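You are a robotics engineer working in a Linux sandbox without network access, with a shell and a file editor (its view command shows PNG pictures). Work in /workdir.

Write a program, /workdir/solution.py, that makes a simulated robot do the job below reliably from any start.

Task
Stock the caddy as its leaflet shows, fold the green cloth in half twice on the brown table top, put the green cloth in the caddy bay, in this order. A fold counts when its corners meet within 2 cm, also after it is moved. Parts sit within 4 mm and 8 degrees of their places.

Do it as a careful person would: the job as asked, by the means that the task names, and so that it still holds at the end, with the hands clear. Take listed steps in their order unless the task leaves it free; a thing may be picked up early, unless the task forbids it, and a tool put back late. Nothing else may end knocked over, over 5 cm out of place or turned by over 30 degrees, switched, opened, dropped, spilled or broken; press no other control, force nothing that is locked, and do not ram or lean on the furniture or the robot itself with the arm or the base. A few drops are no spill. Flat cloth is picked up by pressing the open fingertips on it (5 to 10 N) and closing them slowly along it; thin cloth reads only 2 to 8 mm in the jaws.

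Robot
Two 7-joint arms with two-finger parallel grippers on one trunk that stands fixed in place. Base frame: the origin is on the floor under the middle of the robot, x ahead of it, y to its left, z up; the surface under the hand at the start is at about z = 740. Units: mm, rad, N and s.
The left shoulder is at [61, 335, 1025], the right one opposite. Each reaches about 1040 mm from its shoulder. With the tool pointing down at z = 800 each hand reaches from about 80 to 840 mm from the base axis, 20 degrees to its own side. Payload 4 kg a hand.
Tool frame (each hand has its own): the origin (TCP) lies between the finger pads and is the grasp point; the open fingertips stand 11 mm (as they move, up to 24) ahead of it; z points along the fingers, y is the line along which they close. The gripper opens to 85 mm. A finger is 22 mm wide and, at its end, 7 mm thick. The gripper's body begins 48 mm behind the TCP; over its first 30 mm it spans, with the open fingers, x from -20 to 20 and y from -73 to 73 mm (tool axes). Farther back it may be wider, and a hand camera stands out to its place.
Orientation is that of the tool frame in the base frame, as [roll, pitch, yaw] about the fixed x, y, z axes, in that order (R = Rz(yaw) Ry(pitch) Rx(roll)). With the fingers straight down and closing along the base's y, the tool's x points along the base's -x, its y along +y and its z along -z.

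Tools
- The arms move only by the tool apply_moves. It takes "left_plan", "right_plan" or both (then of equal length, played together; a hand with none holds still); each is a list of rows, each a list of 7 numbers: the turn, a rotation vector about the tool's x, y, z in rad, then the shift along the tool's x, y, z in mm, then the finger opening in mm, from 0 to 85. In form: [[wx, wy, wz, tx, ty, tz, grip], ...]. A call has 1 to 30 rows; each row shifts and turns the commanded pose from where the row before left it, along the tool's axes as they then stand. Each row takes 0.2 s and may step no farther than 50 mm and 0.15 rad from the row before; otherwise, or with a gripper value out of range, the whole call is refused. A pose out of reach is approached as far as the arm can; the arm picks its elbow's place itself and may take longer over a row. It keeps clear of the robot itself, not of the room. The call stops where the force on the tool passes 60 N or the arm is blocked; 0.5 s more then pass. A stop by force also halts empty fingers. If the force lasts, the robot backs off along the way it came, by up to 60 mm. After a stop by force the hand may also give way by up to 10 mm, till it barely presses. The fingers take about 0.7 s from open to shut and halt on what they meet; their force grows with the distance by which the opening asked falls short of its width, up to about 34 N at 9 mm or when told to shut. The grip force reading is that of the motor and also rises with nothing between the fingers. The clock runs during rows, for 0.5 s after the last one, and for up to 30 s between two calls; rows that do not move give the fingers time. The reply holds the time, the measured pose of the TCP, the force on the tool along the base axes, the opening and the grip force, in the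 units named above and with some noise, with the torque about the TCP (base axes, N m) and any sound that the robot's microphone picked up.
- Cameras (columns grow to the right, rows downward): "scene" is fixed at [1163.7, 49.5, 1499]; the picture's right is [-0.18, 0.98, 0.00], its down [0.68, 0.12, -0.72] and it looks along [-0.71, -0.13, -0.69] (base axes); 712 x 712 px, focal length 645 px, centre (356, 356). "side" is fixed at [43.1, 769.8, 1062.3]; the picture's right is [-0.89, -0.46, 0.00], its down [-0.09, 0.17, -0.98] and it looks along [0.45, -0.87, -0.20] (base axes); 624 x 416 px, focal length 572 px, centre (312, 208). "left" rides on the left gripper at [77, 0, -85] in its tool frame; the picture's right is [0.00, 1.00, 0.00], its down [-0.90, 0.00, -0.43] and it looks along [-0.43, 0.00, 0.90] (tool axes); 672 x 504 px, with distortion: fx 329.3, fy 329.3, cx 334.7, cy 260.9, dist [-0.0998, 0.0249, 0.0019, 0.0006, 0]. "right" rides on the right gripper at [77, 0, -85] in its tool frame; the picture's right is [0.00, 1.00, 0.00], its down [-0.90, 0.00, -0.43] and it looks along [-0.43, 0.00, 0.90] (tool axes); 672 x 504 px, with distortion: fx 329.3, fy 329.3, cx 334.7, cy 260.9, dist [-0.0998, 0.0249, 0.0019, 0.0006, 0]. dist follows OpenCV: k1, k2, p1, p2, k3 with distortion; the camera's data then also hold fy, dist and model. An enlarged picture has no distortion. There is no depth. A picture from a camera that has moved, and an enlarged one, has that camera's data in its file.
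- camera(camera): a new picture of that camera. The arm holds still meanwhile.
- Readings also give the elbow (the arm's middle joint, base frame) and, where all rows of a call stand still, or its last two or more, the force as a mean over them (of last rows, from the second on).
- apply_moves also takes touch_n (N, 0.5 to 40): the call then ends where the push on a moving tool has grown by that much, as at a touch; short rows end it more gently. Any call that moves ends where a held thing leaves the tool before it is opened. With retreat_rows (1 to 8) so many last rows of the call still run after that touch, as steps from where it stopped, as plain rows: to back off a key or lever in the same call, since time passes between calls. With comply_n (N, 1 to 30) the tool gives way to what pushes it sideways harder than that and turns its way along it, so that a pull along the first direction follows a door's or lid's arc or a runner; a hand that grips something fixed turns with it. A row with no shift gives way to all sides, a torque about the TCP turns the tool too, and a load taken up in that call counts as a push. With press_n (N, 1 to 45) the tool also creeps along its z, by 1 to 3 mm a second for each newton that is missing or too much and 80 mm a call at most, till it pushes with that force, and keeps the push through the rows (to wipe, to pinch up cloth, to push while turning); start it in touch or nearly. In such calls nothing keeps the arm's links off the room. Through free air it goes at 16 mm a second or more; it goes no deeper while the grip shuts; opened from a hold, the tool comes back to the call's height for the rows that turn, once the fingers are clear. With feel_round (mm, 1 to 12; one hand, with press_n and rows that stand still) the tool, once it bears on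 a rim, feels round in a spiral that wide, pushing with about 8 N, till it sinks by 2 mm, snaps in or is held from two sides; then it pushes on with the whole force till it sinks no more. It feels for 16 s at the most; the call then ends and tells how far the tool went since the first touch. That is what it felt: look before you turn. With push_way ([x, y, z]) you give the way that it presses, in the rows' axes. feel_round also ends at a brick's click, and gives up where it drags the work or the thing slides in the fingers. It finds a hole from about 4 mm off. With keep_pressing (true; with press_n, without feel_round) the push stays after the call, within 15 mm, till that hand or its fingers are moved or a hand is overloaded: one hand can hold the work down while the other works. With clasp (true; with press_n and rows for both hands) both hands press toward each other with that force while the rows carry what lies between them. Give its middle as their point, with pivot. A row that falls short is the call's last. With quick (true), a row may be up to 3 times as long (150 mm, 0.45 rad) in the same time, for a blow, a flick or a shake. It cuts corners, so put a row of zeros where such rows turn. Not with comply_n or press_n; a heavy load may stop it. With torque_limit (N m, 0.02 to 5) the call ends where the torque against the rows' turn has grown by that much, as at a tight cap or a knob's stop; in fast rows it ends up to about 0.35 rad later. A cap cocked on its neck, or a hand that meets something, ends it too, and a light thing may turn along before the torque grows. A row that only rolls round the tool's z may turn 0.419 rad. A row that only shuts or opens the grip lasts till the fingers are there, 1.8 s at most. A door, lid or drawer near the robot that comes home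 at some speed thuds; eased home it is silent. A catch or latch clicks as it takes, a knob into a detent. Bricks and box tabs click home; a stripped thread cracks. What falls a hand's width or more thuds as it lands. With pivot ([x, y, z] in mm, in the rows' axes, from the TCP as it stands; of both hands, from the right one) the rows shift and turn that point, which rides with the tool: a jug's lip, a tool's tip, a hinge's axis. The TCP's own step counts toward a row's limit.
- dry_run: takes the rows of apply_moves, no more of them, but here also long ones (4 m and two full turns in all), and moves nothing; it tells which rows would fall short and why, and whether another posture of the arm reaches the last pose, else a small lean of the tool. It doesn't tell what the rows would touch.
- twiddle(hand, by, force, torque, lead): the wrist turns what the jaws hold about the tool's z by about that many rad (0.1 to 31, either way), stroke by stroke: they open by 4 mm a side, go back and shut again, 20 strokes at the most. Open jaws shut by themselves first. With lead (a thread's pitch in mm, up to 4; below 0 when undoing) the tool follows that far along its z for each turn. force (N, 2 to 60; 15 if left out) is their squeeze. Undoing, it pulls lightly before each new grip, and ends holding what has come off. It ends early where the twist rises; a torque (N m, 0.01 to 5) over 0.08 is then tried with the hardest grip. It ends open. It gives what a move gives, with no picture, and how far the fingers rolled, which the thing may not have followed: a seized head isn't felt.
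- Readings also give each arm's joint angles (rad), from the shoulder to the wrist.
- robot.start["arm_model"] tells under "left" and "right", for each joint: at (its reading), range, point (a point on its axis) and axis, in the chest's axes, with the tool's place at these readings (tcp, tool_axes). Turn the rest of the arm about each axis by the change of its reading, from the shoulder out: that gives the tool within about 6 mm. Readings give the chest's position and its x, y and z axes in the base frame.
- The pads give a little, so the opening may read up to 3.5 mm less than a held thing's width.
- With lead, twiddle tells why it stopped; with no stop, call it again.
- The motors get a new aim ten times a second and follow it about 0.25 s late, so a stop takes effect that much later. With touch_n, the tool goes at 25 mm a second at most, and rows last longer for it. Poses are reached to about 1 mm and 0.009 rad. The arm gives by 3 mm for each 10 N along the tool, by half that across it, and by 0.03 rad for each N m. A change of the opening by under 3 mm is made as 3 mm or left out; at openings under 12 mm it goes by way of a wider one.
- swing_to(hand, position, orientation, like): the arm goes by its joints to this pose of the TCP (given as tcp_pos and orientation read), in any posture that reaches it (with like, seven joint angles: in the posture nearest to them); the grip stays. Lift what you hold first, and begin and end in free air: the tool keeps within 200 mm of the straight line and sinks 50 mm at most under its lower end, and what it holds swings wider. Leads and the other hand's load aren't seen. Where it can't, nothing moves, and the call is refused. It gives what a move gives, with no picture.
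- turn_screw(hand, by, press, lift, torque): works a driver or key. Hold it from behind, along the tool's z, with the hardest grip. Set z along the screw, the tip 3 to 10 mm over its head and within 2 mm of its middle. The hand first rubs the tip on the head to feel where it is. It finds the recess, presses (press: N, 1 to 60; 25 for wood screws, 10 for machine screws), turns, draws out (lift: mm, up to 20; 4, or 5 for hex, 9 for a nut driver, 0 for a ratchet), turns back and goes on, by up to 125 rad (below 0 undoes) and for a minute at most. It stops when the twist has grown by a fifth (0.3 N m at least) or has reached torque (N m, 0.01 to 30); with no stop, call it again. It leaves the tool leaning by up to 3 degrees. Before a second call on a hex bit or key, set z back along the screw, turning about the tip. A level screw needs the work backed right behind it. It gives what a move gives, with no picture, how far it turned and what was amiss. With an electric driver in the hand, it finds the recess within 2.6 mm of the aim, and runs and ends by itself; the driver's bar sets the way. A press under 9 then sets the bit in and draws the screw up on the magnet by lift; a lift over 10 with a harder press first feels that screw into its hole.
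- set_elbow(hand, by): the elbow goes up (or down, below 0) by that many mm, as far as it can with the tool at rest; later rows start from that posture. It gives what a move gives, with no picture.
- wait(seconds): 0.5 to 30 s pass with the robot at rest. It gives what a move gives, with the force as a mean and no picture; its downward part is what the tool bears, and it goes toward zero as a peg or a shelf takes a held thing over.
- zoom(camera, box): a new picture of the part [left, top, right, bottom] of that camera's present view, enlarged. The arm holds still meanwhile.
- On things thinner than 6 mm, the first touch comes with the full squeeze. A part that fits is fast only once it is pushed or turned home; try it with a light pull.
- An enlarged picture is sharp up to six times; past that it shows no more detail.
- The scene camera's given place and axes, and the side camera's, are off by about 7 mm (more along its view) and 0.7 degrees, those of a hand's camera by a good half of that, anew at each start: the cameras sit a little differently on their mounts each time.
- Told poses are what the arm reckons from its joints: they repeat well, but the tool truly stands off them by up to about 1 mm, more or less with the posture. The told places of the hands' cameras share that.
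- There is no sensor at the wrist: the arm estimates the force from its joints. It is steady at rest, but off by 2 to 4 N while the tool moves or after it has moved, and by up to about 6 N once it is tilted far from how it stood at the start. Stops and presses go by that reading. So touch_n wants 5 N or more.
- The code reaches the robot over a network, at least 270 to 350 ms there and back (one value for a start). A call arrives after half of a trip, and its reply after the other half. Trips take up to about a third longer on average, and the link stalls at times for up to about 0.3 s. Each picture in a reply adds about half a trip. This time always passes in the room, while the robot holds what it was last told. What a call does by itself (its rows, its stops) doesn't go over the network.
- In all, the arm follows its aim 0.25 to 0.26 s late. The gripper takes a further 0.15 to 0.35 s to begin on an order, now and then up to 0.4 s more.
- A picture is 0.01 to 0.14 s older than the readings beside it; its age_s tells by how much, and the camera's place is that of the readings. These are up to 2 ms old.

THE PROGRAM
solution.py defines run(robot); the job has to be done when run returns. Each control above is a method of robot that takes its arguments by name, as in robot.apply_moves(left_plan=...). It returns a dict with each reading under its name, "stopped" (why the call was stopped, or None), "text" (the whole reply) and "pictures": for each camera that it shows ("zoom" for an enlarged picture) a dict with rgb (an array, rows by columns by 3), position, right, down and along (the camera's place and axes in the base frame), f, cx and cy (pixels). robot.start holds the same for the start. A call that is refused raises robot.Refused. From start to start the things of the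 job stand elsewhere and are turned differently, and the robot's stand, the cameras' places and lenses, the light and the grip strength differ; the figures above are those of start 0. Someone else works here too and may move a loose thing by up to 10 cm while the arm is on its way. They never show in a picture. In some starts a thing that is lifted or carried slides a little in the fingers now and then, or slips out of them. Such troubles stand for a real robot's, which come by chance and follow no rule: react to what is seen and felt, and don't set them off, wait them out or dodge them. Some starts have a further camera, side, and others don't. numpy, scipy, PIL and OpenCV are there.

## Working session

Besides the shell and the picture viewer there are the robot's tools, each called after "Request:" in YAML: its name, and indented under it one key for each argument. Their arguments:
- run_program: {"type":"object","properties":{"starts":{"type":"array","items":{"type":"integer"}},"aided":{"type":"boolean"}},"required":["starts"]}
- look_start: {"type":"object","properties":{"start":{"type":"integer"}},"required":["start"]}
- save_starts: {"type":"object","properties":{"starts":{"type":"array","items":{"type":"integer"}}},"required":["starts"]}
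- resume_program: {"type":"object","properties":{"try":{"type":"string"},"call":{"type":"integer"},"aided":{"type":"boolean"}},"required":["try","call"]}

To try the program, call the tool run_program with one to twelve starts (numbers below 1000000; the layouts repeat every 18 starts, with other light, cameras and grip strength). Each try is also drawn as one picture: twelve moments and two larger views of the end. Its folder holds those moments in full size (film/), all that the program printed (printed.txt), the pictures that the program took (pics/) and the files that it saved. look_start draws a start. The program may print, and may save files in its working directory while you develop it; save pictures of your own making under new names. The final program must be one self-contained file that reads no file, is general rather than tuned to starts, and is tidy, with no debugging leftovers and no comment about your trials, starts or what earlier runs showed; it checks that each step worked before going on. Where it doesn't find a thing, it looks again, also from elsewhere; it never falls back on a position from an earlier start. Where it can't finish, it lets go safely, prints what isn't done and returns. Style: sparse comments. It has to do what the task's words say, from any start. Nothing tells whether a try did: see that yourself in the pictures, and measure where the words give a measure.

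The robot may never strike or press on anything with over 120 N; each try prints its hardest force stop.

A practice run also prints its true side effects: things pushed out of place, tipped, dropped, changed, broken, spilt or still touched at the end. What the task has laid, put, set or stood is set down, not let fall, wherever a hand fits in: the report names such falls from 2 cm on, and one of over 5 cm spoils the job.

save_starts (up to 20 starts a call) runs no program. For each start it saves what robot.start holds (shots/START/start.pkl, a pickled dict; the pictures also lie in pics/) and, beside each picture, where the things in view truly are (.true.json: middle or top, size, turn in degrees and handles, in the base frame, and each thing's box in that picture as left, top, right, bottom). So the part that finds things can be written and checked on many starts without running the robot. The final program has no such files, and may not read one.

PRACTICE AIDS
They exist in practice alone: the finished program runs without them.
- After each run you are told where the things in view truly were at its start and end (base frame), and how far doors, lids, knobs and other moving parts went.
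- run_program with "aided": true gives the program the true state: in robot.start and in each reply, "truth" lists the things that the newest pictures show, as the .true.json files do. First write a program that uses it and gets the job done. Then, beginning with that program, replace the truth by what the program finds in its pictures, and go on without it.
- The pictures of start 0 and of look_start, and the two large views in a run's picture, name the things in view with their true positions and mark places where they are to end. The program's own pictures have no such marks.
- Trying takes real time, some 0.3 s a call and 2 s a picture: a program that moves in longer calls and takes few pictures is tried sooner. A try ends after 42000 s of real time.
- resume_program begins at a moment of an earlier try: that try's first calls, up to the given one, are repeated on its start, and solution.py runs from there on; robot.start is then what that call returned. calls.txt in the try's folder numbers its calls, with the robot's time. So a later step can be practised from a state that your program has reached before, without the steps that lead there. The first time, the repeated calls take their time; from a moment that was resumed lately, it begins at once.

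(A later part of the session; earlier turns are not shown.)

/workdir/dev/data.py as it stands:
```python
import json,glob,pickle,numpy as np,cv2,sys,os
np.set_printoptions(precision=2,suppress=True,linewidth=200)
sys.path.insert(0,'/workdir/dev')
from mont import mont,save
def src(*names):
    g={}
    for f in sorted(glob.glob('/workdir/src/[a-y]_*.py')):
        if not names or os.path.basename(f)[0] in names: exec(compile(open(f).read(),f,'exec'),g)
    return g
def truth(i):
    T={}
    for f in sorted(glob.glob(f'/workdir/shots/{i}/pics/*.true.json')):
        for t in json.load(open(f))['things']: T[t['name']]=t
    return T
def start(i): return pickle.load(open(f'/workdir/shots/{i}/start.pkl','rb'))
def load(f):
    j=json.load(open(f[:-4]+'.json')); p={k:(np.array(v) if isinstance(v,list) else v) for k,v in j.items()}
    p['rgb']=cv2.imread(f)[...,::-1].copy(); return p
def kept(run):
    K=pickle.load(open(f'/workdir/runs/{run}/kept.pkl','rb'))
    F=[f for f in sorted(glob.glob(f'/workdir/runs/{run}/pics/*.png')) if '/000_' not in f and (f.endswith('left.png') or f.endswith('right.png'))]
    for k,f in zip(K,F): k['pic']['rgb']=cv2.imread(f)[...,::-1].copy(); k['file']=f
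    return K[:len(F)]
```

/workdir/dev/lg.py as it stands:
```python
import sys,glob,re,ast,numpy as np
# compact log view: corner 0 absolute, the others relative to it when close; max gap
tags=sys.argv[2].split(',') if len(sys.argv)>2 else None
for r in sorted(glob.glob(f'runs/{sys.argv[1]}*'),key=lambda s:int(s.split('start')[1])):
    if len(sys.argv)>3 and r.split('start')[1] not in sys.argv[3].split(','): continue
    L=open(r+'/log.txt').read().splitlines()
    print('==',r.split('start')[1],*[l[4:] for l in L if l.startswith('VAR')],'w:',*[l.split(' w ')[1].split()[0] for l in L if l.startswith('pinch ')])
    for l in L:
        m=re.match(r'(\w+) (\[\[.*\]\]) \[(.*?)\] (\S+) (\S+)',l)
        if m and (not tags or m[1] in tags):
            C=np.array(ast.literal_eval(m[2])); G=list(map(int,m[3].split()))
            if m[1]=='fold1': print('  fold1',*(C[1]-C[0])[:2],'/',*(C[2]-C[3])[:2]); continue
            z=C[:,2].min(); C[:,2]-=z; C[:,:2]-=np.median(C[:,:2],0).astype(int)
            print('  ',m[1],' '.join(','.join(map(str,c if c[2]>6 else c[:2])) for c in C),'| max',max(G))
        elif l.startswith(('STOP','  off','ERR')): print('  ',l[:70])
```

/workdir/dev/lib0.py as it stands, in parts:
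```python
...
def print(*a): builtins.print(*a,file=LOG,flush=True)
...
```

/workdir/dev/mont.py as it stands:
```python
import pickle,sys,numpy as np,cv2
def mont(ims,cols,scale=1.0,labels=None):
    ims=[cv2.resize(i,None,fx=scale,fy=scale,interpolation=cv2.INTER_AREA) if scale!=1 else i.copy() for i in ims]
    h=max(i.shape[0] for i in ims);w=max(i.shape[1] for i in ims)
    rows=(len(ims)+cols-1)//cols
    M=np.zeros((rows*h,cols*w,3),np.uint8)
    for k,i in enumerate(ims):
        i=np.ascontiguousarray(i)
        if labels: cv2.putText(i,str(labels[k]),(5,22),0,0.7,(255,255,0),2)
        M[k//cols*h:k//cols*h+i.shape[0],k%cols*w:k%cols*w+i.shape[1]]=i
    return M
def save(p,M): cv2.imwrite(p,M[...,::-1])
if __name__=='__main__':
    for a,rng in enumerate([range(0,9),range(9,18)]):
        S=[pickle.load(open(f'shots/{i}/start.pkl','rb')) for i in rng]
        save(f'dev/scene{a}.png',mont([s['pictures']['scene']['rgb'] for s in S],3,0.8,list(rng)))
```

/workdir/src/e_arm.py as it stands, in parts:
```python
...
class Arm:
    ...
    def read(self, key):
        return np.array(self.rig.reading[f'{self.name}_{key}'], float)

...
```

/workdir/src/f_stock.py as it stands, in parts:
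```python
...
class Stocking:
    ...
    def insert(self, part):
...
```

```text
truly, at the end (base frame, mm): blue caddy middle [586.0, -272.0, 773.0], turned 98.0 degrees; filler tub middle [721.0, -314.0, 767.0], turned 43.0 degrees; roller sleeve middle [710.0, -248.0, 800.0], turned 164.0 degrees; stain bottle middle [703.0, -193.0, 779.0], turned -20.0 degrees; green cloth middle [543.0, -277.0, 751.0], its own corners [[601.0, -181.0, 762.0], [594.0, -180.0, 760.0], [585.0, -178.0, 767.0], [585.0, -178.0, 759.0]], 28% lying open; brown table top top [730.0, 275.0, 740.0], turned -90.0 degrees; caddy bay top [551.0, -276.0, 746.0], turned 98.0 degrees; white mailer right front ear middle [455.0, 510.0, 741.0], turned to -0.0 degrees (shut 90.0, open 0.0); white mailer front wall middle [454.0, 620.0, 741.0], turned to 0.0 degrees (shut 90.0, open 0.0); white mailer right wall top middle [540.0, 469.0, 741.0], turned to 0.0 degrees (shut 90.0, open 0.0); white mailer right outer wall middle [540.0, 502.0, 741.0], turned to -0.0 degrees (shut 90.0, open 0.0); white mailer right inner wall middle [540.0, 437.0, 741.0], turned to 0.0 degrees (shut 90.0, open 0.0); white mailer middle [540.0, 620.0, 741.0], turned -90.0 degrees; white mailer right back ear middle [624.0, 510.0, 741.0], turned to 0.0 degrees (shut 90.0, open 0.0); white mailer left front ear middle [455.0, 730.0, 741.0], turned to -0.0 degrees (shut 90.0, open 0.0); white mailer back wall middle [626.0, 620.0, 741.0], turned to -0.0 degrees (shut 90.0, open 0.0)
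truly, parts that move: white mailer right front ear turns from 90 (shut) to 0 (open) degrees: -0 at the start, -0 to -0 on the way, -0 at the end; white mailer front wall turns from 90 (shut) to 0 (open) degrees: 0 at the start, 0 to 0 on the way, 0 at the end; white mailer right wall top turns from 90 (shut) to 0 (open) degrees: 0 at the start, 0 to 0 on the way, 0 at the end; white mailer right outer wall turns from 90 (shut) to 0 (open) degrees: -0 at the start, -0 to -0 on the way, -0 at the end; white mailer right inner wall turns from 90 (shut) to 0 (open) degrees: 0 at the start, 0 to 0 on the way, 0 at the end; white mailer right back ear turns from 90 (shut) to 0 (open) degrees: 0 at the start, 0 to 0 on the way, 0 at the end; white mailer left front ear turns from 90 (shut) to 0 (open) degrees: -0 at the start, -0 to -0 on the way, -0 at the end; white mailer back wall turns from 90 (shut) to 0 (open) degrees: -0 at the start, -0 to -0 on the way, -0 at the end

start 58: the program ran to its end; ended at 393 s after 181 calls; force stops 0; side effects: none; picture: runs/014_start58/film.png
truly, at the start (base frame, mm): blue caddy middle [513.0, -364.0, 773.0], turned -91.0 degrees; filler tub middle [706.0, -125.0, 761.0], turned 80.0 degrees; roller sleeve middle [653.0, -205.0, 778.0], turned -27.0 degrees; stain bottle middle [496.0, -170.0, 773.0], turned 81.0 degrees; green cloth middle [586.0, 98.0, 741.0], its own corners [[415.0, -83.0, 741.0], [719.0, -98.0, 741.0], [746.0, 266.0, 741.0], [441.0, 281.0, 741.0]], 100% lying open; brown table top top [680.0, 175.0, 740.0], turned -90.0 degrees; caddy bay top [548.0, -364.0, 746.0], turned -91.0 degrees; white mailer right inner wall middle [490.0, 337.0, 741.0], turned to 0.0 degrees (shut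 90.0, open 0.0); white mailer right wall top middle [490.0, 369.0, 741.0], turned to 0.0 degrees (shut 90.0, open 0.0); white mailer right outer wall middle [490.0, 402.0, 741.0], turned to -0.0 degrees (shut 90.0, open 0.0); white mailer right back ear middle [575.0, 410.0, 741.0], turned to 0.0 degrees (shut 90.0, open 0.0); white mailer right front ear middle [405.0, 410.0, 741.0], turned to -0.0 degrees (shut 90.0, open 0.0); white mailer right lid wing middle [661.0, 422.0, 741.0], turned to 0.0 degrees (shut 90.0, open 0.0); leaflet middle [877.0, -108.0, 873.0], turned -96.0 degrees
truly, at the end (base frame, mm): blue caddy middle [513.0, -364.0, 773.0], turned -91.0 degrees; filler tub middle [386.0, -303.0, 767.0], turned -130.0 degrees; roller sleeve middle [386.0, -368.0, 800.0], turned -179.0 degrees; stain bottle middle [386.0, -424.0, 779.0], turned -136.0 degrees; green cloth middle [551.0, -354.0, 753.0], its own corners [[670.0, -276.0, 751.0], [646.0, -273.0, 770.0], [617.0, -297.0, 747.0], [616.0, -308.0, 747.0]], 31% lying open; brown table top top [680.0, 175.0, 740.0], turned -90.0 degrees; caddy bay top [548.0, -364.0, 746.0], turned -91.0 degrees; white mailer front wall middle [404.0, 520.0, 741.0], turned to 0.0 degrees (shut 90.0, open 0.0); white mailer right front ear middle [405.0, 410.0, 741.0], turned to -0.0 degrees (shut 90.0, open 0.0); white mailer middle [490.0, 520.0, 741.0], turned -90.0 degrees; white mailer right outer wall middle [490.0, 402.0, 741.0], turned to -0.0 degrees (shut 90.0, open 0.0); white mailer left front ear middle [405.0, 630.0, 741.0], turned to -0.0 degrees (shut 90.0, open 0.0); white mailer right wall top middle [490.0, 369.0, 741.0], turned to 0.0 degrees (shut 90.0, open 0.0); white mailer right inner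 wall middle [490.0, 337.0, 741.0], turned to 0.0 degrees (shut 90.0, open 0.0); white mailer left outer wall middle [490.0, 638.0, 741.0], turned to -0.0 degrees (shut 90.0, open 0.0); white mailer back wall middle [576.0, 520.0, 741.0], turned to -0.0 degrees (shut 90.0, open 0.0)
truly, parts that move: white mailer right inner wall turns from 90 (shut) to 0 (open) degrees: 0 at the start, 0 to 0 on the way, 0 at the end; white mailer right wall top turns from 90 (shut) to 0 (open) degrees: 0 at the start, 0 to 0 on the way, 0 at the end; white mailer right outer wall turns from 90 (shut) to 0 (open) degrees: -0 at the start, -0 to -0 on the way, -0 at the end; white mailer right back ear turns from 90 (shut) to 0 (open) degrees: 0 at the start, 0 to 0 on the way, 0 at the end; white mailer right front ear turns from 90 (shut) to 0 (open) degrees: -0 at the start, -0 to -0 on the way, -0 at the end; white mailer right lid wing turns from 90 (shut) to 0 (open) degrees: 0 at the start, 0 to 0 on the way, 0 at the end; white mailer front wall turns from 90 (shut) to 0 (open) degrees: 0 at the start, 0 to 0 on the way, 0 at the end; white mailer left front ear turns from 90 (shut) to 0 (open) degrees: -0 at the start, -0 to -0 on the way, -0 at the end

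start 59: the program ran to its end; ended at 243 s after 112 calls; force stops 0; side effects: none; picture: runs/014_start59/film.png
truly, at the start (base frame, mm): blue caddy middle [610.0, -221.0, 773.0], turned -94.0 degrees; filler tub middle [632.0, -48.0, 761.0], turned -83.0 degrees; roller sleeve middle [514.0, -35.0, 778.0], turned -174.0 degrees; stain bottle middle [711.0, -20.0, 773.0], turned -94.0 degrees; green cloth middle [572.0, 241.0, 741.0], its own corners [[412.0, 51.0, 741.0], [717.0, 53.0, 741.0], [723.0, 418.0, 741.0], [418.0, 415.0, 741.0]], 100% lying open; brown table top top [730.0, 325.0, 740.0], turned -90.0 degrees; caddy bay top [645.0, -223.0, 746.0], turned -94.0 degrees; white mailer right inner wall middle [540.0, 487.0, 741.0], turned to 0.0 degrees (shut 90.0, open 0.0); leaflet middle [905.0, 70.0, 873.0], turned -91.0 degrees; white mailer right wall top middle [540.0, 519.0, 741.0], turned to 0.0 degrees (shut 90.0, open 0.0)
truly, at the end (base frame, mm): blue caddy middle [610.0, -221.0, 773.0], turned -94.0 degrees; filler tub middle [487.0, -154.0, 767.0], turned -161.0 degrees; roller sleeve middle [482.0, -220.0, 800.0], turned 175.0 degrees; stain bottle middle [479.0, -274.0, 779.0], turned -60.0 degrees; green cloth middle [640.0, -222.0, 751.0], its own corners [[716.0, -136.0, 759.0], [705.0, -134.0, 762.0], [707.0, -134.0, 760.0], [706.0, -133.0, 750.0]], 28% lying open; brown table top top [730.0, 325.0, 740.0], turned -90.0 degrees; caddy bay top [645.0, -223.0, 746.0], turned -94.0 degrees; white mailer right front ear middle [455.0, 560.0, 741.0], turned to -0.0 degrees (shut 90.0, open 0.0); white mailer right inner wall middle [540.0, 487.0, 741.0], turned to 0.0 degrees (shut 90.0, open 0.0);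 white mailer right wall top middle [540.0, 519.0, 741.0], turned to 0.0 degrees (shut 90.0, open 0.0); white mailer right outer wall middle [540.0, 552.0, 741.0], turned to -0.0 degrees (shut 90.0, open 0.0); white mailer front wall middle [454.0, 670.0, 741.0], turned to 0.0 degrees (shut 90.0, open 0.0); white mailer middle [540.0, 670.0, 741.0], turned -90.0 degrees; white mailer right back ear middle [624.0, 560.0, 741.0], turned to 0.0 degrees (shut 90.0, open 0.0); white mailer left front ear middle [455.0, 780.0, 741.0], turned to -0.0 degrees (shut 90.0, open 0.0); white mailer back wall middle [626.0, 670.0, 741.0], turned to -0.0 degrees (shut 90.0, open 0.0)
truly, parts that move: white mailer right inner wall turns from 90 (shut) to 0 (open) degrees: 0 at the start, 0 to 0 on the way, 0 at the end; white mailer right wall top turns from 90 (shut) to 0 (open) degrees: 0 at the start, 0 to 0 on the way, 0 at the end; white mailer right front ear turns from 90 (shut) to 0 (open) degrees: -0 at the start, -0 to -0 on the way, -0 at the end; white mailer right outer wall turns from 90 (shut) to 0 (open) degrees: -0 at the start, -0 to -0 on the way, -0 at the end; white mailer front wall turns from 90 (shut) to 0 (open) degrees: 0 at the start, 0 to 0 on the way, 0 at the end; white mailer right back ear turns from 90 (shut) to 0 (open) degrees: 0 at the start, 0 to 0 on the way, 0 at the end; white mailer left front ear turns from 90 (shut) to 0 (open) degrees: -0 at the start, -0 to -0 on the way, -0 at the end; white mailer back wall turns from 90 (shut) to 0 (open) degrees: -0 at the start, -0 to -0 on the way, -0 at the end

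start 60: the program ran to its end; ended at 381 s after 185 calls; force stops 0; side effects: none; picture: runs/014_start60/film.png
truly, at the start (base frame, mm): blue caddy middle [521.0, -358.0, 773.0], turned -84.0 degrees; filler tub middle [379.0, -185.0, 761.0], turned -3.0 degrees; roller sleeve middle [668.0, -192.0, 778.0], turned 33.0 degrees; stain bottle middle [540.0, -196.0, 773.0], turned -97.0 degrees; green cloth middle [526.0, 93.0, 741.0], its own corners [[371.0, -101.0, 741.0], [676.0, -91.0, 741.0], [672.0, 274.0, 741.0], [367.0, 264.0, 741.0]], 100% lying open; brown table top top [680.0, 175.0, 740.0], turned -90.0 degrees; caddy bay top [556.0, -354.0, 746.0], turned -84.0 degrees; white mailer right inner wall middle [490.0, 337.0, 741.0], turned to 0.0 degrees (shut 90.0, open 0.0); white mailer right wall top middle [490.0, 369.0, 741.0], turned to 0.0 degrees (shut 90.0, open 0.0); white mailer right outer wall middle [490.0, 402.0, 741.0], turned to -0.0 degrees (shut 90.0, open 0.0); white mailer right front ear middle [405.0, 410.0, 741.0], turned to -0.0 degrees (shut 90.0, open 0.0); leaflet middle [855.0, -109.0, 873.0], turned -98.0 degrees; white mailer right back ear middle [575.0, 410.0, 741.0], turned to 0.0 degrees (shut 90.0, open 0.0)
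truly, at the end (base frame, mm): blue caddy middle [521.0, -359.0, 773.0], turned -83.0 degrees; filler tub middle [387.0, -314.0, 767.0], turned -57.0 degrees; roller sleeve middle [394.0, -380.0, 800.0], turned -137.0 degrees; stain bottle middle [403.0, -435.0, 779.0], turned -113.0 degrees; green cloth middle [542.0, -352.0, 751.0], its own corners [[595.0, -257.0, 769.0], [585.0, -258.0, 769.0], [591.0, -257.0, 768.0], [591.0, -257.0, 760.0]], 27% lying open; brown table top top [680.0, 175.0, 740.0], turned -90.0 degrees; caddy bay top [556.0, -354.0, 746.0], turned -83.0 degrees; white mailer front wall middle [404.0, 520.0, 741.0], turned to 0.0 degrees (shut 90.0, open 0.0); white mailer right front ear middle [405.0, 410.0, 741.0], turned to -0.0 degrees (shut 90.0, open 0.0); white mailer middle [490.0, 520.0, 741.0], turned -90.0 degrees; white mailer right outer wall middle [490.0, 402.0, 741.0], turned to -0.0 degrees (shut 90.0, open 0.0); white mailer left front ear middle [405.0, 630.0, 741.0], turned to -0.0 degrees (shut 90.0, open 0.0); white mailer right wall top middle [490.0, 369.0, 741.0], turned to 0.0 degrees (shut 90.0, open 0.0); white mailer right inner wall middle [490.0, 337.0, 741.0], turned to 0.0 degrees (shut 90.0, open 0.0); white mailer left outer wall middle [490.0, 638.0, 741.0], turned to -0.0 degrees (shut 90.0, open 0.0); white mailer back wall middle [576.0, 520.0, 741.0], turned to -0.0 degrees (shut 90.0, open 0.0)
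truly, parts that move: white mailer right inner wall turns from 90 (shut) to 0 (open) degrees: 0 at the start, 0 to 0 on the way, 0 at the end; white mailer right wall top turns from 90 (shut) to 0 (open) degrees: 0 at the start, 0 to 0 on the way, 0 at the end; white mailer right outer wall turns from 90 (shut) to 0 (open) degrees: -0 at the start, -0 to -0 on the way, -0 at the end; white mailer right front ear turns from 90 (shut) to 0 (open) degrees: -0 at the start, -0 to -0 on the way, -0 at the end; white mailer right back ear turns from 90 (shut) to 0 (open) degrees: 0 at the start, 0 to 0 on the way, 0 at the end; white mailer front wall turns from 90 (shut) to 0 (open) degrees: 0 at the start, 0 to 0 on the way, 0 at the end; white mailer left front ear turns from 90 (shut) to 0 (open) degrees: -0 at the start, -0 to -0 on the way, -0 at the end; white mailer left outer wall turns from 90 (shut) to 0 (open) degrees: -0 at the start, -0 to -0 on the way, -0 at the end

start 62: the program ran to its end; ended at 412 s after 218 calls; force stops 0; side effects: wiping cloth is still touched; picture: runs/014_start62/film.png
truly, at the start (base frame, mm): blue caddy middle [556.0, -333.0, 773.0], turned -90.0 degrees; filler tub middle [455.0, -171.0, 761.0], turned -71.0 degrees; roller sleeve middle [569.0, -161.0, 778.0], turned -18.0 degrees; stain bottle middle [690.0, -115.0, 773.0], turned -45.0 degrees; green cloth middle [534.0, 130.0, 741.0], its own corners [[397.0, -77.0, 741.0], [700.0, -40.0, 741.0], [664.0, 323.0, 741.0], [361.0, 286.0, 741.0]], 100% lying open; brown table top top [680.0, 225.0, 740.0], turned -90.0 degrees; caddy bay top [591.0, -334.0, 746.0], turned -90.0 degrees
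truly, at the end (base frame, mm): blue caddy middle [556.0, -348.0, 773.0], turned -93.0 degrees; filler tub middle [432.0, -281.0, 767.0], turned -164.0 degrees; roller sleeve middle [557.0, -404.0, 763.0], turned 177.0 degrees; stain bottle middle [424.0, -404.0, 779.0], turned -137.0 degrees; green cloth middle [583.0, -333.0, 761.0], its own corners [[652.0, -259.0, 776.0], [640.0, -260.0, 773.0], [635.0, -260.0, 784.0], [635.0, -258.0, 775.0]], 23% lying open; brown table top top [680.0, 225.0, 740.0], turned -90.0 degrees; caddy bay top [591.0, -349.0, 746.0], turned -93.0 degrees; white mailer right front ear middle [405.0, 460.0, 741.0], turned to -0.0 degrees (shut 90.0, open 0.0); white mailer front wall middle [404.0, 570.0, 741.0], turned to 0.0 degrees (shut 90.0, open 0.0); white mailer right outer wall middle [490.0, 452.0, 741.0], turned to -0.0 degrees (shut 90.0, open 0.0); white mailer right wall top middle [490.0, 419.0, 741.0], turned to 0.0 degrees (shut 90.0, open 0.0); white mailer middle [490.0, 570.0, 741.0], turned -90.0 degrees; white mailer right inner wall middle [490.0, 387.0, 741.0], turned to 0.0 degrees (shut 90.0, open 0.0); white mailer right back ear middle [575.0, 460.0, 741.0], turned to 0.0 degrees (shut 90.0, open 0.0); leaflet middle [844.0, -114.0, 873.0], turned -90.0 degrees; touch-up paint pot middle [420.0, 835.0, 755.0], turned -90.0 degrees
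truly, parts that move: white mailer right front ear turns from 90 (shut) to 0 (open) degrees: -0 at the start, -0 to -0 on the way, -0 at the end; white mailer front wall turns from 90 (shut) to 0 (open) degrees: 0 at the start, 0 to 0 on the way, 0 at the end; white mailer right outer wall turns from 90 (shut) to 0 (open) degrees: -0 at the start, -0 to -0 on the way, -0 at the end; white mailer right wall top turns from 90 (shut) to 0 (open) degrees: 0 at the start, 0 to 0 on the way, 0 at the end; white mailer right inner wall turns from 90 (shut) to 0 (open) degrees: 0 at the start, 0 to 0 on the way, 0 at the end; white mailer right back ear turns from 90 (shut) to 0 (open) degrees: 0 at the start, 0 to 0 on the way, 0 at the end; white mailer back wall turns from 90 (shut) to 0 (open) degrees: -0 at the start, -0 to -0 on the way, -0 at the end; white mailer left outer wall turns from 90 (shut) to 0 (open) degrees: -0 at the start, -0 to -0 on the way, -0 at the end

start 64: the program ran to its end; ended at 345 s after 174 calls; force stops 0; side effects: none; picture: runs/014_start64/film.png
truly, at the start (base frame, mm): blue caddy middle [553.0, -318.0, 773.0], turned -89.0 degrees; filler tub middle [372.0, -129.0, 761.0], turned 5.0 degrees; roller sleeve middle [582.0, -113.0, 778.0], turned -75.0 degrees; stain bottle middle [433.0, -138.0, 773.0], turned -106.0 degrees; green cloth middle [544.0, 156.0, 741.0], its own corners [[371.0, -24.0, 741.0], [676.0, -41.0, 741.0], [705.0, 323.0, 741.0], [400.0, 340.0, 741.0]], 100% lying open; brown table top top [680.0, 225.0, 740.0], turned -90.0 degrees; caddy bay top [588.0, -318.0, 746.0], turned -89.0 degrees; white mailer right inner wall middle [490.0, 387.0, 741.0], turned to 0.0 degrees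 (shut 90.0, open 0.0)
truly, at the end (base frame, mm): blue caddy middle [553.0, -319.0, 773.0], turned -88.0 degrees; filler tub middle [424.0, -262.0, 767.0], turned -69.0 degrees; roller sleeve middle [425.0, -328.0, 800.0], turned -104.0 degrees; stain bottle middle [427.0, -385.0, 779.0], turned 48.0 degrees; green cloth middle [589.0, -326.0, 751.0], its own corners [[663.0, -240.0, 758.0], [653.0, -237.0, 755.0], [659.0, -233.0, 749.0], [657.0, -236.0, 747.0]], 27% lying open; brown table top top [680.0, 225.0, 740.0], turned -90.0 degrees; caddy bay top [588.0, -318.0, 746.0], turned -88.0 degrees; white mailer right front ear middle [405.0, 460.0, 741.0], turned to -0.0 degrees (shut 90.0, open 0.0); white mailer front wall middle [404.0, 570.0, 741.0], turned to 0.0 degrees (shut 90.0, open 0.0); white mailer right outer wall middle [490.0, 452.0, 741.0], turned to -0.0 degrees (shut 90.0, open 0.0); white mailer right wall top middle [490.0, 419.0, 741.0], turned to 0.0 degrees (shut 90.0, open 0.0); white mailer middle [490.0, 570.0, 741.0], turned -90.0 degrees; white mailer right inner wall middle [490.0, 387.0, 741.0], turned to 0.0 degrees (shut 90.0, open 0.0); white mailer right back ear middle [574.0, 460.0, 741.0], turned to 0.0 degrees (shut 90.0, open 0.0); white mailer left front ear middle [405.0, 680.0, 741.0], turned to -0.0 degrees (shut 90.0, open 0.0); white mailer back wall middle [576.0, 570.0, 741.0], turned to -0.0 degrees (shut 90.0, open 0.0)
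truly, parts that move: white mailer right inner wall turns from 90 (shut) to 0 (open) degrees: 0 at the start, 0 to 0 on the way, 0 at the end; white mailer right front ear turns from 90 (shut) to 0 (open) degrees: -0 at the start, -0 to -0 on the way, -0 at the end; white mailer front wall turns from 90 (shut) to 0 (open) degrees: 0 at the start, 0 to 0 on the way, 0 at the end; white mailer right outer wall turns from 90 (shut) to 0 (open) degrees: -0 at the start, -0 to -0 on the way, -0 at the end; white mailer right wall top turns from 90 (shut) to 0 (open) degrees: 0 at the start, 0 to 0 on the way, 0 at the end; white mailer right back ear turns from 90 (shut) to 0 (open) degrees: 0 at the start, 0 to 0 on the way, 0 at the end; white mailer left front ear turns from 90 (shut) to 0 (open) degrees: -0 at the start, -0 to -0 on the way, -0 at the end; white mailer back wall turns from 90 (shut) to 0 (open) degrees: -0 at the start, -0 to -0 on the way, -0 at the end

start 65: the program ran to its end; ended at 408 s after 211 calls; force stops 0; side effects: pc stain is still touched; wiping cloth is still touched; picture: runs/014_start65/film.png
truly, at the start (base frame, mm): blue caddy middle [550.0, -361.0, 773.0], turned -89.0 degrees; filler tub middle [467.0, -205.0, 761.0], turned -88.0 degrees; roller sleeve middle [606.0, -198.0, 778.0], turned -101.0 degrees; stain bottle middle [400.0, -214.0, 773.0], turned 140.0 degrees; green cloth middle [550.0, 95.0, 741.0], its own corners [[424.0, -119.0, 741.0], [724.0, -66.0, 741.0], [670.0, 294.0, 741.0], [369.0, 242.0, 741.0]], 100% lying open; brown table top top [680.0, 175.0, 740.0], turned -90.0 degrees; caddy bay top [585.0, -360.0, 746.0], turned -89.0 degrees; white mailer right inner wall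 middle [490.0, 337.0, 741.0], turned to 0.0 degrees (shut 90.0, open 0.0); white mailer right wall top middle [490.0, 369.0, 741.0], turned to 0.0 degrees (shut 90.0, open 0.0); white mailer right outer wall middle [490.0, 402.0, 741.0], turned to -0.0 degrees (shut 90.0, open 0.0); white mailer right back ear middle [575.0, 410.0, 741.0], turned to 0.0 degrees (shut 90.0, open 0.0)
truly, at the end (base frame, mm): blue caddy middle [554.0, -377.0, 773.0], turned -90.0 degrees; filler tub middle [426.0, -316.0, 767.0], turned -179.0 degrees; roller sleeve middle [427.0, -382.0, 800.0], turned -115.0 degrees; stain bottle middle [609.0, -437.0, 760.0], turned 171.0 degrees; green cloth middle [596.0, -354.0, 761.0], its own corners [[688.0, -292.0, 763.0], [664.0, -286.0, 780.0], [666.0, -281.0, 777.0], [666.0, -284.0, 764.0]], 23% lying open; brown table top top [680.0, 175.0, 740.0], turned -90.0 degrees; caddy bay top [589.0, -377.0, 746.0], turned -90.0 degrees; white mailer front wall middle [404.0, 520.0, 741.0], turned to 0.0 degrees (shut 90.0, open 0.0); white mailer right front ear middle [405.0, 410.0, 741.0], turned to -0.0 degrees (shut 90.0, open 0.0); white mailer middle [490.0, 520.0, 741.0], turned -90.0 degrees; white mailer right outer wall middle [490.0, 402.0, 741.0], turned to -0.0 degrees (shut 90.0, open 0.0); white mailer left front ear middle [405.0, 630.0, 741.0], turned to -0.0 degrees (shut 90.0, open 0.0); white mailer right wall top middle [490.0, 369.0, 741.0], turned to 0.0 degrees (shut 90.0, open 0.0); white mailer right inner wall middle [490.0, 337.0, 741.0], turned to 0.0 degrees (shut 90.0, open 0.0); white mailer left outer wall middle [490.0, 638.0, 741.0], turned to -0.0 degrees (shut 90.0, open 0.0); white mailer back wall middle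 [576.0, 520.0, 741.0], turned to -0.0 degrees (shut 90.0, open 0.0)
truly, parts that move: white mailer right inner wall turns from 90 (shut) to 0 (open) degrees: 0 at the start, 0 to 0 on the way, 0 at the end; white mailer right wall top turns from 90 (shut) to 0 (open) degrees: 0 at the start, 0 to 0 on the way, 0 at the end; white mailer right outer wall turns from 90 (shut) to 0 (open) degrees: -0 at the start, -0 to -0 on the way, -0 at the end; white mailer right back ear turns from 90 (shut) to 0 (open) degrees: 0 at the start, 0 to 0 on the way, 0 at the end; white mailer front wall turns from 90 (shut) to 0 (open) degrees: 0 at the start, 0 to 0 on the way, 0 at the end; white mailer right front ear turns from 90 (shut) to 0 (open) degrees: -0 at the start, -0 to -0 on the way, -0 at the end; white mailer left front ear turns from 90 (shut) to 0 (open) degrees: -0 at the start, -0 to -0 on the way, -0 at the end; white mailer left outer wall turns from 90 (shut) to 0 (open) degrees: -0 at the start, -0 to -0 on the way, -0 at the end

start 68: the program ran to its end; ended at 240 s after 112 calls; force stops 0; side effects: none; picture: runs/014_start68/film.png
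truly, at the start (base frame, mm): blue caddy middle [668.0, -265.0, 773.0], turned -90.0 degrees; filler tub middle [498.0, -110.0, 761.0], turned -163.0 degrees; roller sleeve middle [829.0, -106.0, 778.0], turned -6.0 degrees; stain bottle middle [622.0, -122.0, 773.0], turned 12.0 degrees; green cloth middle [609.0, 202.0, 741.0], its own corners [[465.0, 0.0, 741.0], [769.0, 27.0, 741.0], [745.0, 391.0, 741.0], [441.0, 364.0, 741.0]], 100% lying open; brown table top top [780.0, 275.0, 740.0], turned -90.0 degrees; caddy bay top [703.0, -266.0, 746.0], turned -90.0 degrees; white mailer right inner wall middle [590.0, 437.0, 741.0], turned to 0.0 degrees (shut 90.0, open 0.0); white mailer right wall top middle [590.0, 469.0, 741.0], turned to 0.0 degrees (shut 90.0, open 0.0); white mailer right outer wall middle [590.0, 502.0, 741.0], turned to -0.0 degrees (shut 90.0, open 0.0); white mailer right front ear middle [505.0, 510.0, 741.0], turned to -0.0 degrees (shut 90.0, open 0.0)
truly, at the end (base frame, mm): blue caddy middle [668.0, -266.0, 773.0], turned -90.0 degrees; filler tub middle [541.0, -206.0, 767.0], turned 91.0 degrees; roller sleeve middle [540.0, -272.0, 800.0], turned -5.0 degrees; stain bottle middle [541.0, -328.0, 779.0], turned 27.0 degrees; green cloth middle [692.0, -263.0, 751.0], its own corners [[765.0, -178.0, 759.0], [749.0, -174.0, 768.0], [746.0, -172.0, 772.0], [748.0, -173.0, 758.0]], 28% lying open; brown table top top [780.0, 275.0, 740.0], turned -90.0 degrees; caddy bay top [703.0, -266.0, 746.0], turned -90.0 degrees; white mailer right front ear middle [505.0, 510.0, 741.0], turned to -0.0 degrees (shut 90.0, open 0.0); white mailer front wall middle [504.0, 620.0, 741.0], turned to 0.0 degrees (shut 90.0, open 0.0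); leaflet middle [983.0, -131.0, 873.0], turned -85.0 degrees; white mailer right wall top middle [590.0, 469.0, 741.0], turned to 0.0 degrees (shut 90.0, open 0.0); white mailer right outer wall middle [590.0, 502.0, 741.0], turned to -0.0 degrees (shut 90.0, open 0.0); white mailer right inner wall middle [590.0, 437.0, 741.0], turned to 0.0 degrees (shut 90.0, open 0.0); white mailer middle [590.0, 620.0, 741.0], turned -90.0 degrees; white mailer left front ear middle [505.0, 730.0, 741.0], turned to -0.0 degrees (shut 90.0, open 0.0); white mailer right back ear middle [674.0, 510.0, 741.0], turned to 0.0 degrees (shut 90.0, open 0.0)
truly, parts that move: white mailer right inner wall turns from 90 (shut) to 0 (open) degrees: 0 at the start, 0 to 0 on the way, 0 at the end; white mailer right wall top turns from 90 (shut) to 0 (open) degrees: 0 at the start, 0 to 0 on the way, 0 at the end; white mailer right outer wall turns from 90 (shut) to 0 (open) degrees: -0 at the start, -0 to -0 on the way, -0 at the end; white mailer right front ear turns from 90 (shut) to 0 (open) degrees: -0 at the start, -0 to -0 on the way, -0 at the end; white mailer front wall turns from 90 (shut) to 0 (open) degrees: 0 at the start, 0 to 0 on the way, 0 at the end; white mailer left front ear turns from 90 (shut) to 0 (open) degrees: -0 at the start, -0 to -0 on the way, -0 at the end; white mailer right back ear turns from 90 (shut) to 0 (open) degrees: 0 at the start, 0 to 0 on the way, 0 at the end; white mailer back wall turns from 90 (shut) to 0 (open) degrees: -0 at the start, -0 to -0 on the way, -0 at the end

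start 70: the program ran to its end; ended at 491 s after 252 calls; force stops 0; side effects: none; picture: runs/014_start70/film.png
truly, at the start (base frame, mm): blue caddy middle [568.0, -298.0, 773.0], turned -94.0 degrees; filler tub middle [510.0, -130.0, 761.0], turned 78.0 degrees; roller sleeve middle [750.0, -70.0, 778.0], turned -169.0 degrees; stain bottle middle [730.0, -134.0, 773.0], turned -177.0 degrees; green cloth middle [586.0, 166.0, 741.0], its own corners [[452.0, -43.0, 741.0], [754.0, -1.0, 741.0], [712.0, 361.0, 741.0], [411.0, 318.0, 741.0]], 100% lying open; brown table top top [730.0, 225.0, 740.0], turned -90.0 degrees; caddy bay top [603.0, -301.0, 746.0], turned -94.0 degrees; white mailer right inner wall middle [540.0, 387.0, 741.0], turned to 0.0 degrees (shut 90.0, open 0.0); white mailer right wall top middle [540.0, 419.0, 741.0], turned to 0.0 degrees (shut 90.0, open 0.0); white mailer right outer wall middle [540.0, 452.0, 741.0], turned to -0.0 degrees (shut 90.0, open 0.0); white mailer right front ear middle [455.0, 460.0, 741.0], turned to -0.0 degrees (shut 90.0, open 0.0); white mailer right back ear middle [624.0, 460.0, 741.0], turned to 0.0 degrees (shut 90.0, open 0.0)
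truly, at the end (base frame, mm): blue caddy middle [568.0, -299.0, 773.0], turned -93.0 degrees; filler tub middle [445.0, -232.0, 767.0], turned -1.0 degrees; roller sleeve middle [585.0, -317.0, 763.0], turned 65.0 degrees; stain bottle middle [437.0, -354.0, 779.0], turned 60.0 degrees; green cloth middle [599.0, -305.0, 762.0], its own corners [[664.0, -220.0, 764.0], [650.0, -219.0, 755.0], [646.0, -210.0, 749.0], [645.0, -218.0, 748.0]], 24% lying open; brown table top top [730.0, 225.0, 740.0], turned -90.0 degrees; caddy bay top [603.0, -301.0, 746.0], turned -93.0 degrees; white mailer right front ear middle [455.0, 460.0, 741.0], turned to -0.0 degrees (shut 90.0, open 0.0); white mailer front wall middle [454.0, 570.0, 741.0], turned to 0.0 degrees (shut 90.0, open 0.0); white mailer right outer wall middle [540.0, 452.0, 741.0], turned to -0.0 degrees (shut 90.0, open 0.0); white mailer right wall top middle [540.0, 419.0, 741.0], turned to 0.0 degrees (shut 90.0, open 0.0); white mailer middle [540.0, 570.0, 741.0], turned -90.0 degrees; white mailer right inner wall middle [540.0, 387.0, 741.0], turned to 0.0 degrees (shut 90.0, open 0.0); white mailer left front ear middle [455.0, 680.0, 741.0], turned to -0.0 degrees (shut 90.0, open 0.0); white mailer right back ear middle [624.0, 460.0, 741.0], turned to 0.0 degrees (shut 90.0, open 0.0); leaflet middle [916.0, -173.0, 873.0], turned -86.0 degrees
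truly, parts that move: white mailer right inner wall turns from 90 (shut) to 0 (open) degrees: 0 at the start, 0 to 0 on the way, 0 at the end; white mailer right wall top turns from 90 (shut) to 0 (open) degrees: 0 at the start, 0 to 0 on the way, 0 at the end; white mailer right outer wall turns from 90 (shut) to 0 (open) degrees: -0 at the start, -0 to -0 on the way, -0 at the end; white mailer right front ear turns from 90 (shut) to 0 (open) degrees: -0 at the start, -0 to -0 on the way, -0 at the end; white mailer right back ear turns from 90 (shut) to 0 (open) degrees: 0 at the start, 0 to 0 on the way, 0 at the end; white mailer front wall turns from 90 (shut) to 0 (open) degrees: 0 at the start, 0 to 0 on the way, 0 at the end; white mailer left front ear turns from 90 (shut) to 0 (open) degrees: -0 at the start, -0 to -0 on the way, -0 at the end; white mailer back wall turns from 90 (shut) to 0 (open) degrees: -0 at the start, -0 to -0 on the way, -0 at the end
```

```bash
cd /workdir; python3 - <<'E'
import re
s=open('dev/lg.py').read()
s=s.replace("elif l.startswith(('STOP','  off','ERR')): print('  ',l[:70])","elif l.startswith('ERR'): print('  ',l[:70])")
s=s.replace("""print('  ',m[1],' '.join(','.join(map(str,c if c[2]>6 else c[:2])) for c in C),'| max',max(G))""","""print('  ',m[1],' '.join(','.join(map(str,c if c[2]>6 else c[:2])) for c in C),'|',max(G),max(round(np.linalg.norm((a-b)[:2])) for a in C for b in C))""")
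open('dev/lg.py','w').write(s)
E
python3 dev/lg.py 014 fold1,fold2,Ttamp,Ts13,Ts9,Tw14,Tw10,Apinch,atwall,laid,bay
```

```text
== 54 0 0 ts (22, 40, 0.5, 0, 0) w: 2.9 2.9 6.8 3.9
   ERR Mishap('the filler tub is not where it was') Traceback (most recen
  fold1 0 10 / 1 8
   fold2 -3,-2,14 -5,2 3,6 3,-2 | 16 10
   Ttamp -3,-2,14 -5,2 3,6 3,-2 | 16 10
   Ts13 -3,-2,14 -5,2 3,6 3,-2 | 16 10
   Apinch 1,-7,14 -8,2 0,7 0,-1 | 19 14
   atwall 2,-12,14 -6,-3 0,11 0,3 | 26 23
   laid 7,-13,12 -3,-6 0,12,7 0,5 | 26 26
   bay 7,-12,11 -4,-6 0,12,7 0,5 | 25 25
== 55 1 None ts (25, 42, 0.08, 0, 0) w: 2.8 7.2 3.5 4.8
  fold1 -7 6 / 0 2
   fold2 -4,-11,19 -8,6,12 4,2 5,-2 | 24 17
   Ttamp -4,-9,18 -6,7,11 5,2 5,-2 | 22 16
   Ts13 -4,-1,13 -5,7,9 5,1 5,-3 | 17 14
   Apinch -3,-1,14 -6,7,9 4,1 5,-2 | 17 14
   atwall -2,-2,13 -8,7,9 2,2 3,-1 | 16 14
   laid 9,-7 -6,0,9 1,0 0,0 | 17 17
   bay 10,-7 -5,0,8 1,0 0,0 | 17 17
== 56 2 1 ss (25, 42, 0.08, 25, 0) w: 2.9 2.9 6.1 6.8
   ERR Failed('the roller sleeve could not be seated') Traceback (most re
  fold1 0 10 / 1 8
   fold2 0,-1,15 -3,5,9 1,1 0,-7 | 16 12
   Ts13 0,-1,15 -3,5,9 1,1 0,-7 | 16 12
   Ts9 0,0,15 -3,5,9 1,1 0,-7 | 17 12
   Apinch 4,1,15 -4,4,8 1,0 0,-8 | 18 13
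   atwall 13,-3,13 -5,6,8 0,2 0,-6 | 21 20
   laid 34,-3 1,8,7 -3,3 -1,-5 | 37 37
   bay 35,-4 3,7,7 -3,3 -2,-7 | 39 39
== 57 3 None ss (25, 42, 0.08, 0, 0) w: 3.2 2.3 7.1 4.8
  fold1 0 9 / 0 9
   fold2 0,-17,26 -4,4,8 0,5 1,-4 | 33 22
   Ts13 -1,-1,14 -2,2,9 2,3 3,-6 | 15 9
   Ts9 -1,0,13 -2,1,9 2,2 3,-7 | 15 9
   Apinch 2,-2,12 -4,2,8 0,3 1,-5 | 12 9
   atwall 5,-1,12 -1,2,9 0,7 1,-2 | 14 9
   laid 12,-2 5,-1 -4,1,8 -4,1 | 17 16
   bay 12,-2 5,-1 -4,1,8 -4,1 | 17 16
== 58 4 2 ww (25, 42, 0.08, 0, 1) w: 2.3 2.9 8.8 6.8
  fold1 1 13 / 0 8
   fold2 67,-170 -6,1 1,8 0,-1 | 190 190
   Tw14 82,-104 7,12 -6,4 -7,-4 | 139 139
   Tw10 74,-19 10,25 -10,4 -10,-4 | 87 87
   Apinch 43,10 10,11 -10,-10 -10,-18 | 60 60
   atwall 47,-5 12,22 -11,4 -13,-4 | 60 60
   laid 35,-6,30 15,29,23 -14,5 -15,-6 | 58 50
   bay 35,-6,30 15,29,23 -14,5 -15,-6 | 58 50
== 59 5 None ww (25, 42, 0.08, 0, 0) w: 2.4 2.4 8.0 4.4
  fold1 3 11 / 1 9
   fold2 -1,-4,17 -2,6,7 2,4 2,-5 | 18 12
   Tw14 -1,-2,13 -2,5,7 2,3 2,-6 | 14 12
   Tw10 -1,-1,11 -3,4,7 1,2 1,-7 | 14 12
   Apinch 2,-2,12 -4,4,7 0,3 0,-6 | 13 11
   atwall 8,-4,13 -4,6,7 0,5 0,-4 | 17 16
   laid 13,-10,12 -2,0,12 0,-1,11 0,0 | 20 18
   bay 13,-10,12 -2,0,12 0,-1,11 0,0 | 20 18
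== 60 6 0 ww (18, 36, 0.08, 0, 1) w: 2.4 2.4 5.6 8.4
  fold1 -1 10 / -1 8
   fold2 -1,-1,13 -4,3,8 2,2 3,-7 | 15 12
   Tw14 -1,-1,12 -4,3,7 2,2 3,-7 | 14 12
   Tw10 -1,0,11 -4,2,7 2,1 3,-8 | 14 12
   Apinch 0,0,10 -4,1,7 1,0 2,-9 | 14 12
   atwall 0,-1,11 -4,0,8 1,4 3,-4 | 12 8
   laid 3,0,8 -6,-1,8 0,0,8 0,0 | 10 9
   bay 4,0,8 -6,-1,9 0,0,9 0,0 | 11 10
== 62 8 1 ts (18, 36, 0.08, 0, 0) w: 2.7 2.7 6.6 6.6
   ERR Failed('the roller sleeve could not be seated') Traceback (most re
  fold1 1 11 / 0 9
   fold2 0,-2,13 -3,2,7 1,3 1,-6 | 14 9
   Ttamp 0,-1,13 -3,2,7 1,3 1,-6 | 14 9
   Ts13 0,-1,13 -3,1,7 1,2 1,-7 | 14 9
   Apinch 2,-1,12 -4,1,7 0,2 0,-7 | 14 9
   atwall 5,-1,13 -2,0,7 0,9 1,0 | 16 11
   ERR Mishap('the right hand fell short of a pose') Traceback (most rece
== 64 10 2 ss (22, 40, 0.5, 0, 0) w: 2.1 2.4 5.7 3.9
  fold1 2 10 / 0 9
   fold2 -2,-1,15 -2,3,8 3,2 4,-7 | 17 12
   Ts13 -2,0,14 -3,2,7 2,1 3,-8 | 17 12
   Ts9 0,0,12 -5,1,7 0,0 1,-9 | 15 12
   Apinch 4,-3,11 -6,3 0,3 0,-6 | 13 12
   atwall 3,-3,11 -6,3,8 0,5 0,-3 | 12 11
   laid 5,-5,12 -5,-1,8 1,3 -1,0 | 14 11
   bay 5,-5,12 -5,-1,8 1,3 -1,0 | 14 11
== 65 11 2 ww (25, 42, 0.08, 25, 0) w: 2.3 2.3 7.6 8.7
   ERR Failed('the stain bottle could not be seated') Traceback (most rec
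  fold1 1 10 / 0 9
   fold2 -1,-6,22 -2,6,9 2,5 1,-4 | 24 12
   Tw14 -1,7,11 -2,1 2,0 2,-9 | 20 16
   Tw10 -1,6,11 -3,1,7 1,0 1,-9 | 19 15
   Apinch 5,0,10 -4,1,8 0,0 0,-9 | 14 11
   atwall 22,-17,10 -2,4,8 0,4 0,-5 | 32 32
   ERR Mishap('the right hand fell short of a pose') Traceback (most rece
== 68 14 None ss (18, 36, 0.08, 0, 0) w: 2.1 2.8 3.9 6.4
  fold1 6 11 / 0 10
   fold2 -8,1,14 2,0,7 0,4 0,-6 | 18 11
   Ts13 -8,2,12 2,-1 0,3 0,-7 | 17 12
   Ts9 -10,5,10 2,-2 0,2 0,-8 | 19 16
   Apinch -3,1,9 1,-1 0,2 0,-8 | 13 10
   atwall 12,-4,9 0,3 -1,8 1,-2 | 19 18
   laid 17,-5 1,-1,10 -2,1,14 0,0 | 24 20
   bay 17,-5 1,-1,10 -2,1,14 0,0 | 24 20
== 70 16 1 ts (25, 42, 0.08, 0, 1) w: 3.2 2.7 8.4 11.1
   ERR Failed('the roller sleeve could not be seated') Traceback (most re
  fold1 1 10 / 2 9
   fold2 1,-3,14 -3,4,8 2,3 0,-6 | 14 10
   Ttamp 1,-3,14 -3,4,8 2,3 0,-6 | 14 10
   Ts13 4,0,15 -5,2,7 0,1 0,-8 | 17 11
   Apinch 4,0,15 -4,2,7 0,0 0,-9 | 18 12
   atwall 7,-3,16 -3,3,8 1,5 -1,-4 | 18 12
   laid 18,-10,12 2,-1,7 -2,10 -3,1 | 30 28
   bay 18,-15,17 2,-1,7 -2,10 -3,0 | 36 32
```

```bash
cd /workdir && python3 dev/lg.py 014 bay,Btamp,Bs13,Bs9,Bw14,Bw10 54,55,57,59,60,64,68 | cut -c1-70; grep -h "^edge" runs/014*/log.txt | tr '\n' ' '; python3 - <<'E'
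import sys; sys.path.insert(0,'dev')
from data import *
I=[];Lb=[]
for s in (60,57,55,64,68):
    F=sorted(glob.glob(f'runs/014_start{s}/pics/*.png'))
    k=[i for i,f in enumerate(F) if 'zoom' in f][-1]
    for j in (k-1,k,k+1):
        im=cv2.imread(F[j])[...,::-1]
        if j==k+1: im=im[40:400,130:540]
        if j==k-1: im=im[:440,80:560]
        I.append(cv2.resize(im,(380,340),interpolation=cv2.INTER_AREA)); Lb.append(str(s))
I=[I[3*j+i] for i in range(3) for j in range(5)]
save('dev/a.png',mont(I,5,1,Lb[::3]*3))
E
```

```text
== 54 0 0 ts (22, 40, 0.5, 0, 0) w: 2.9 2.9 6.8 3.9
   ERR Mishap('the filler tub is not where it was') Traceback (most re
   bay 7,-12,11 -4,-6 0,12,7 0,5 | 25 25
   Btamp 8,-12,9 -3,-6 0,12,7 0,5 | 25 25
   Bs13 8,-12,9 -3,-6 0,12,7 0,5 | 25 25
== 55 1 None ts (25, 42, 0.08, 0, 0) w: 2.8 7.2 3.5 4.8
   bay 10,-7 -5,0,8 1,0 0,0 | 17 17
   Btamp 62,-21,13 -7,-1,11 0,0 0,0 | 72 72
   Bs13 54,-5,18 -6,-1,11 1,0 0,0 | 61 60
== 57 3 None ss (25, 42, 0.08, 0, 0) w: 3.2 2.3 7.1 4.8
   bay 12,-2 5,-1 -4,1,8 -4,1 | 17 16
   Bs13 12,-2 5,-1 -4,1,8 -4,1 | 17 16
   Bs9 12,-2 5,-1 -4,1,8 -4,1 | 17 16
== 59 5 None ww (25, 42, 0.08, 0, 0) w: 2.4 2.4 8.0 4.4
   bay 13,-10,12 -2,0,12 0,-1,11 0,0 | 20 18
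   Bw14 13,-10,12 -2,0,12 0,-1,11 0,0 | 20 18
   Bw10 10,-2,8 -1,0,12 1,0,10 0,1 | 13 11
== 60 6 0 ww (18, 36, 0.08, 0, 1) w: 2.4 2.4 5.6 8.4
   bay 4,0,8 -6,-1,9 0,0,9 0,0 | 11 10
   Bw14 4,0,8 -6,-1,9 0,0,9 0,0 | 11 10
   Bw10 4,0,9 -6,-1,9 0,0,8 0,0 | 11 10
== 64 10 2 ss (22, 40, 0.5, 0, 0) w: 2.1 2.4 5.7 3.9
   bay 5,-5,12 -5,-1,8 1,3 -1,0 | 14 11
   Bs13 5,-5,12 -5,-1,8 1,3 -1,0 | 14 11
   Bs9 5,-4,11 -5,-1,8 1,3 -1,0 | 13 10
== 68 14 None ss (18, 36, 0.08, 0, 0) w: 2.1 2.8 3.9 6.4
   bay 17,-5 1,-1,10 -2,1,14 0,0 | 24 20
   Bs13 17,-5 1,-1,10 -2,1,14 0,0 | 24 20
   Bs9 17,-5 1,-1,10 -2,1,14 0,0 | 24 20
edge [-0.   2.7] edge [-0.2  2.9] edge [0.1 1.7] edge [-0.2  1.4] edge [0.  2.3] edge [0.2 2.8] edge [-0.4  3.8] edge [0.  2.3] edge [-0.1  2.9] edge [-0.1  3.1] edge [0.  1.3] edge [0.  0.6] 
```

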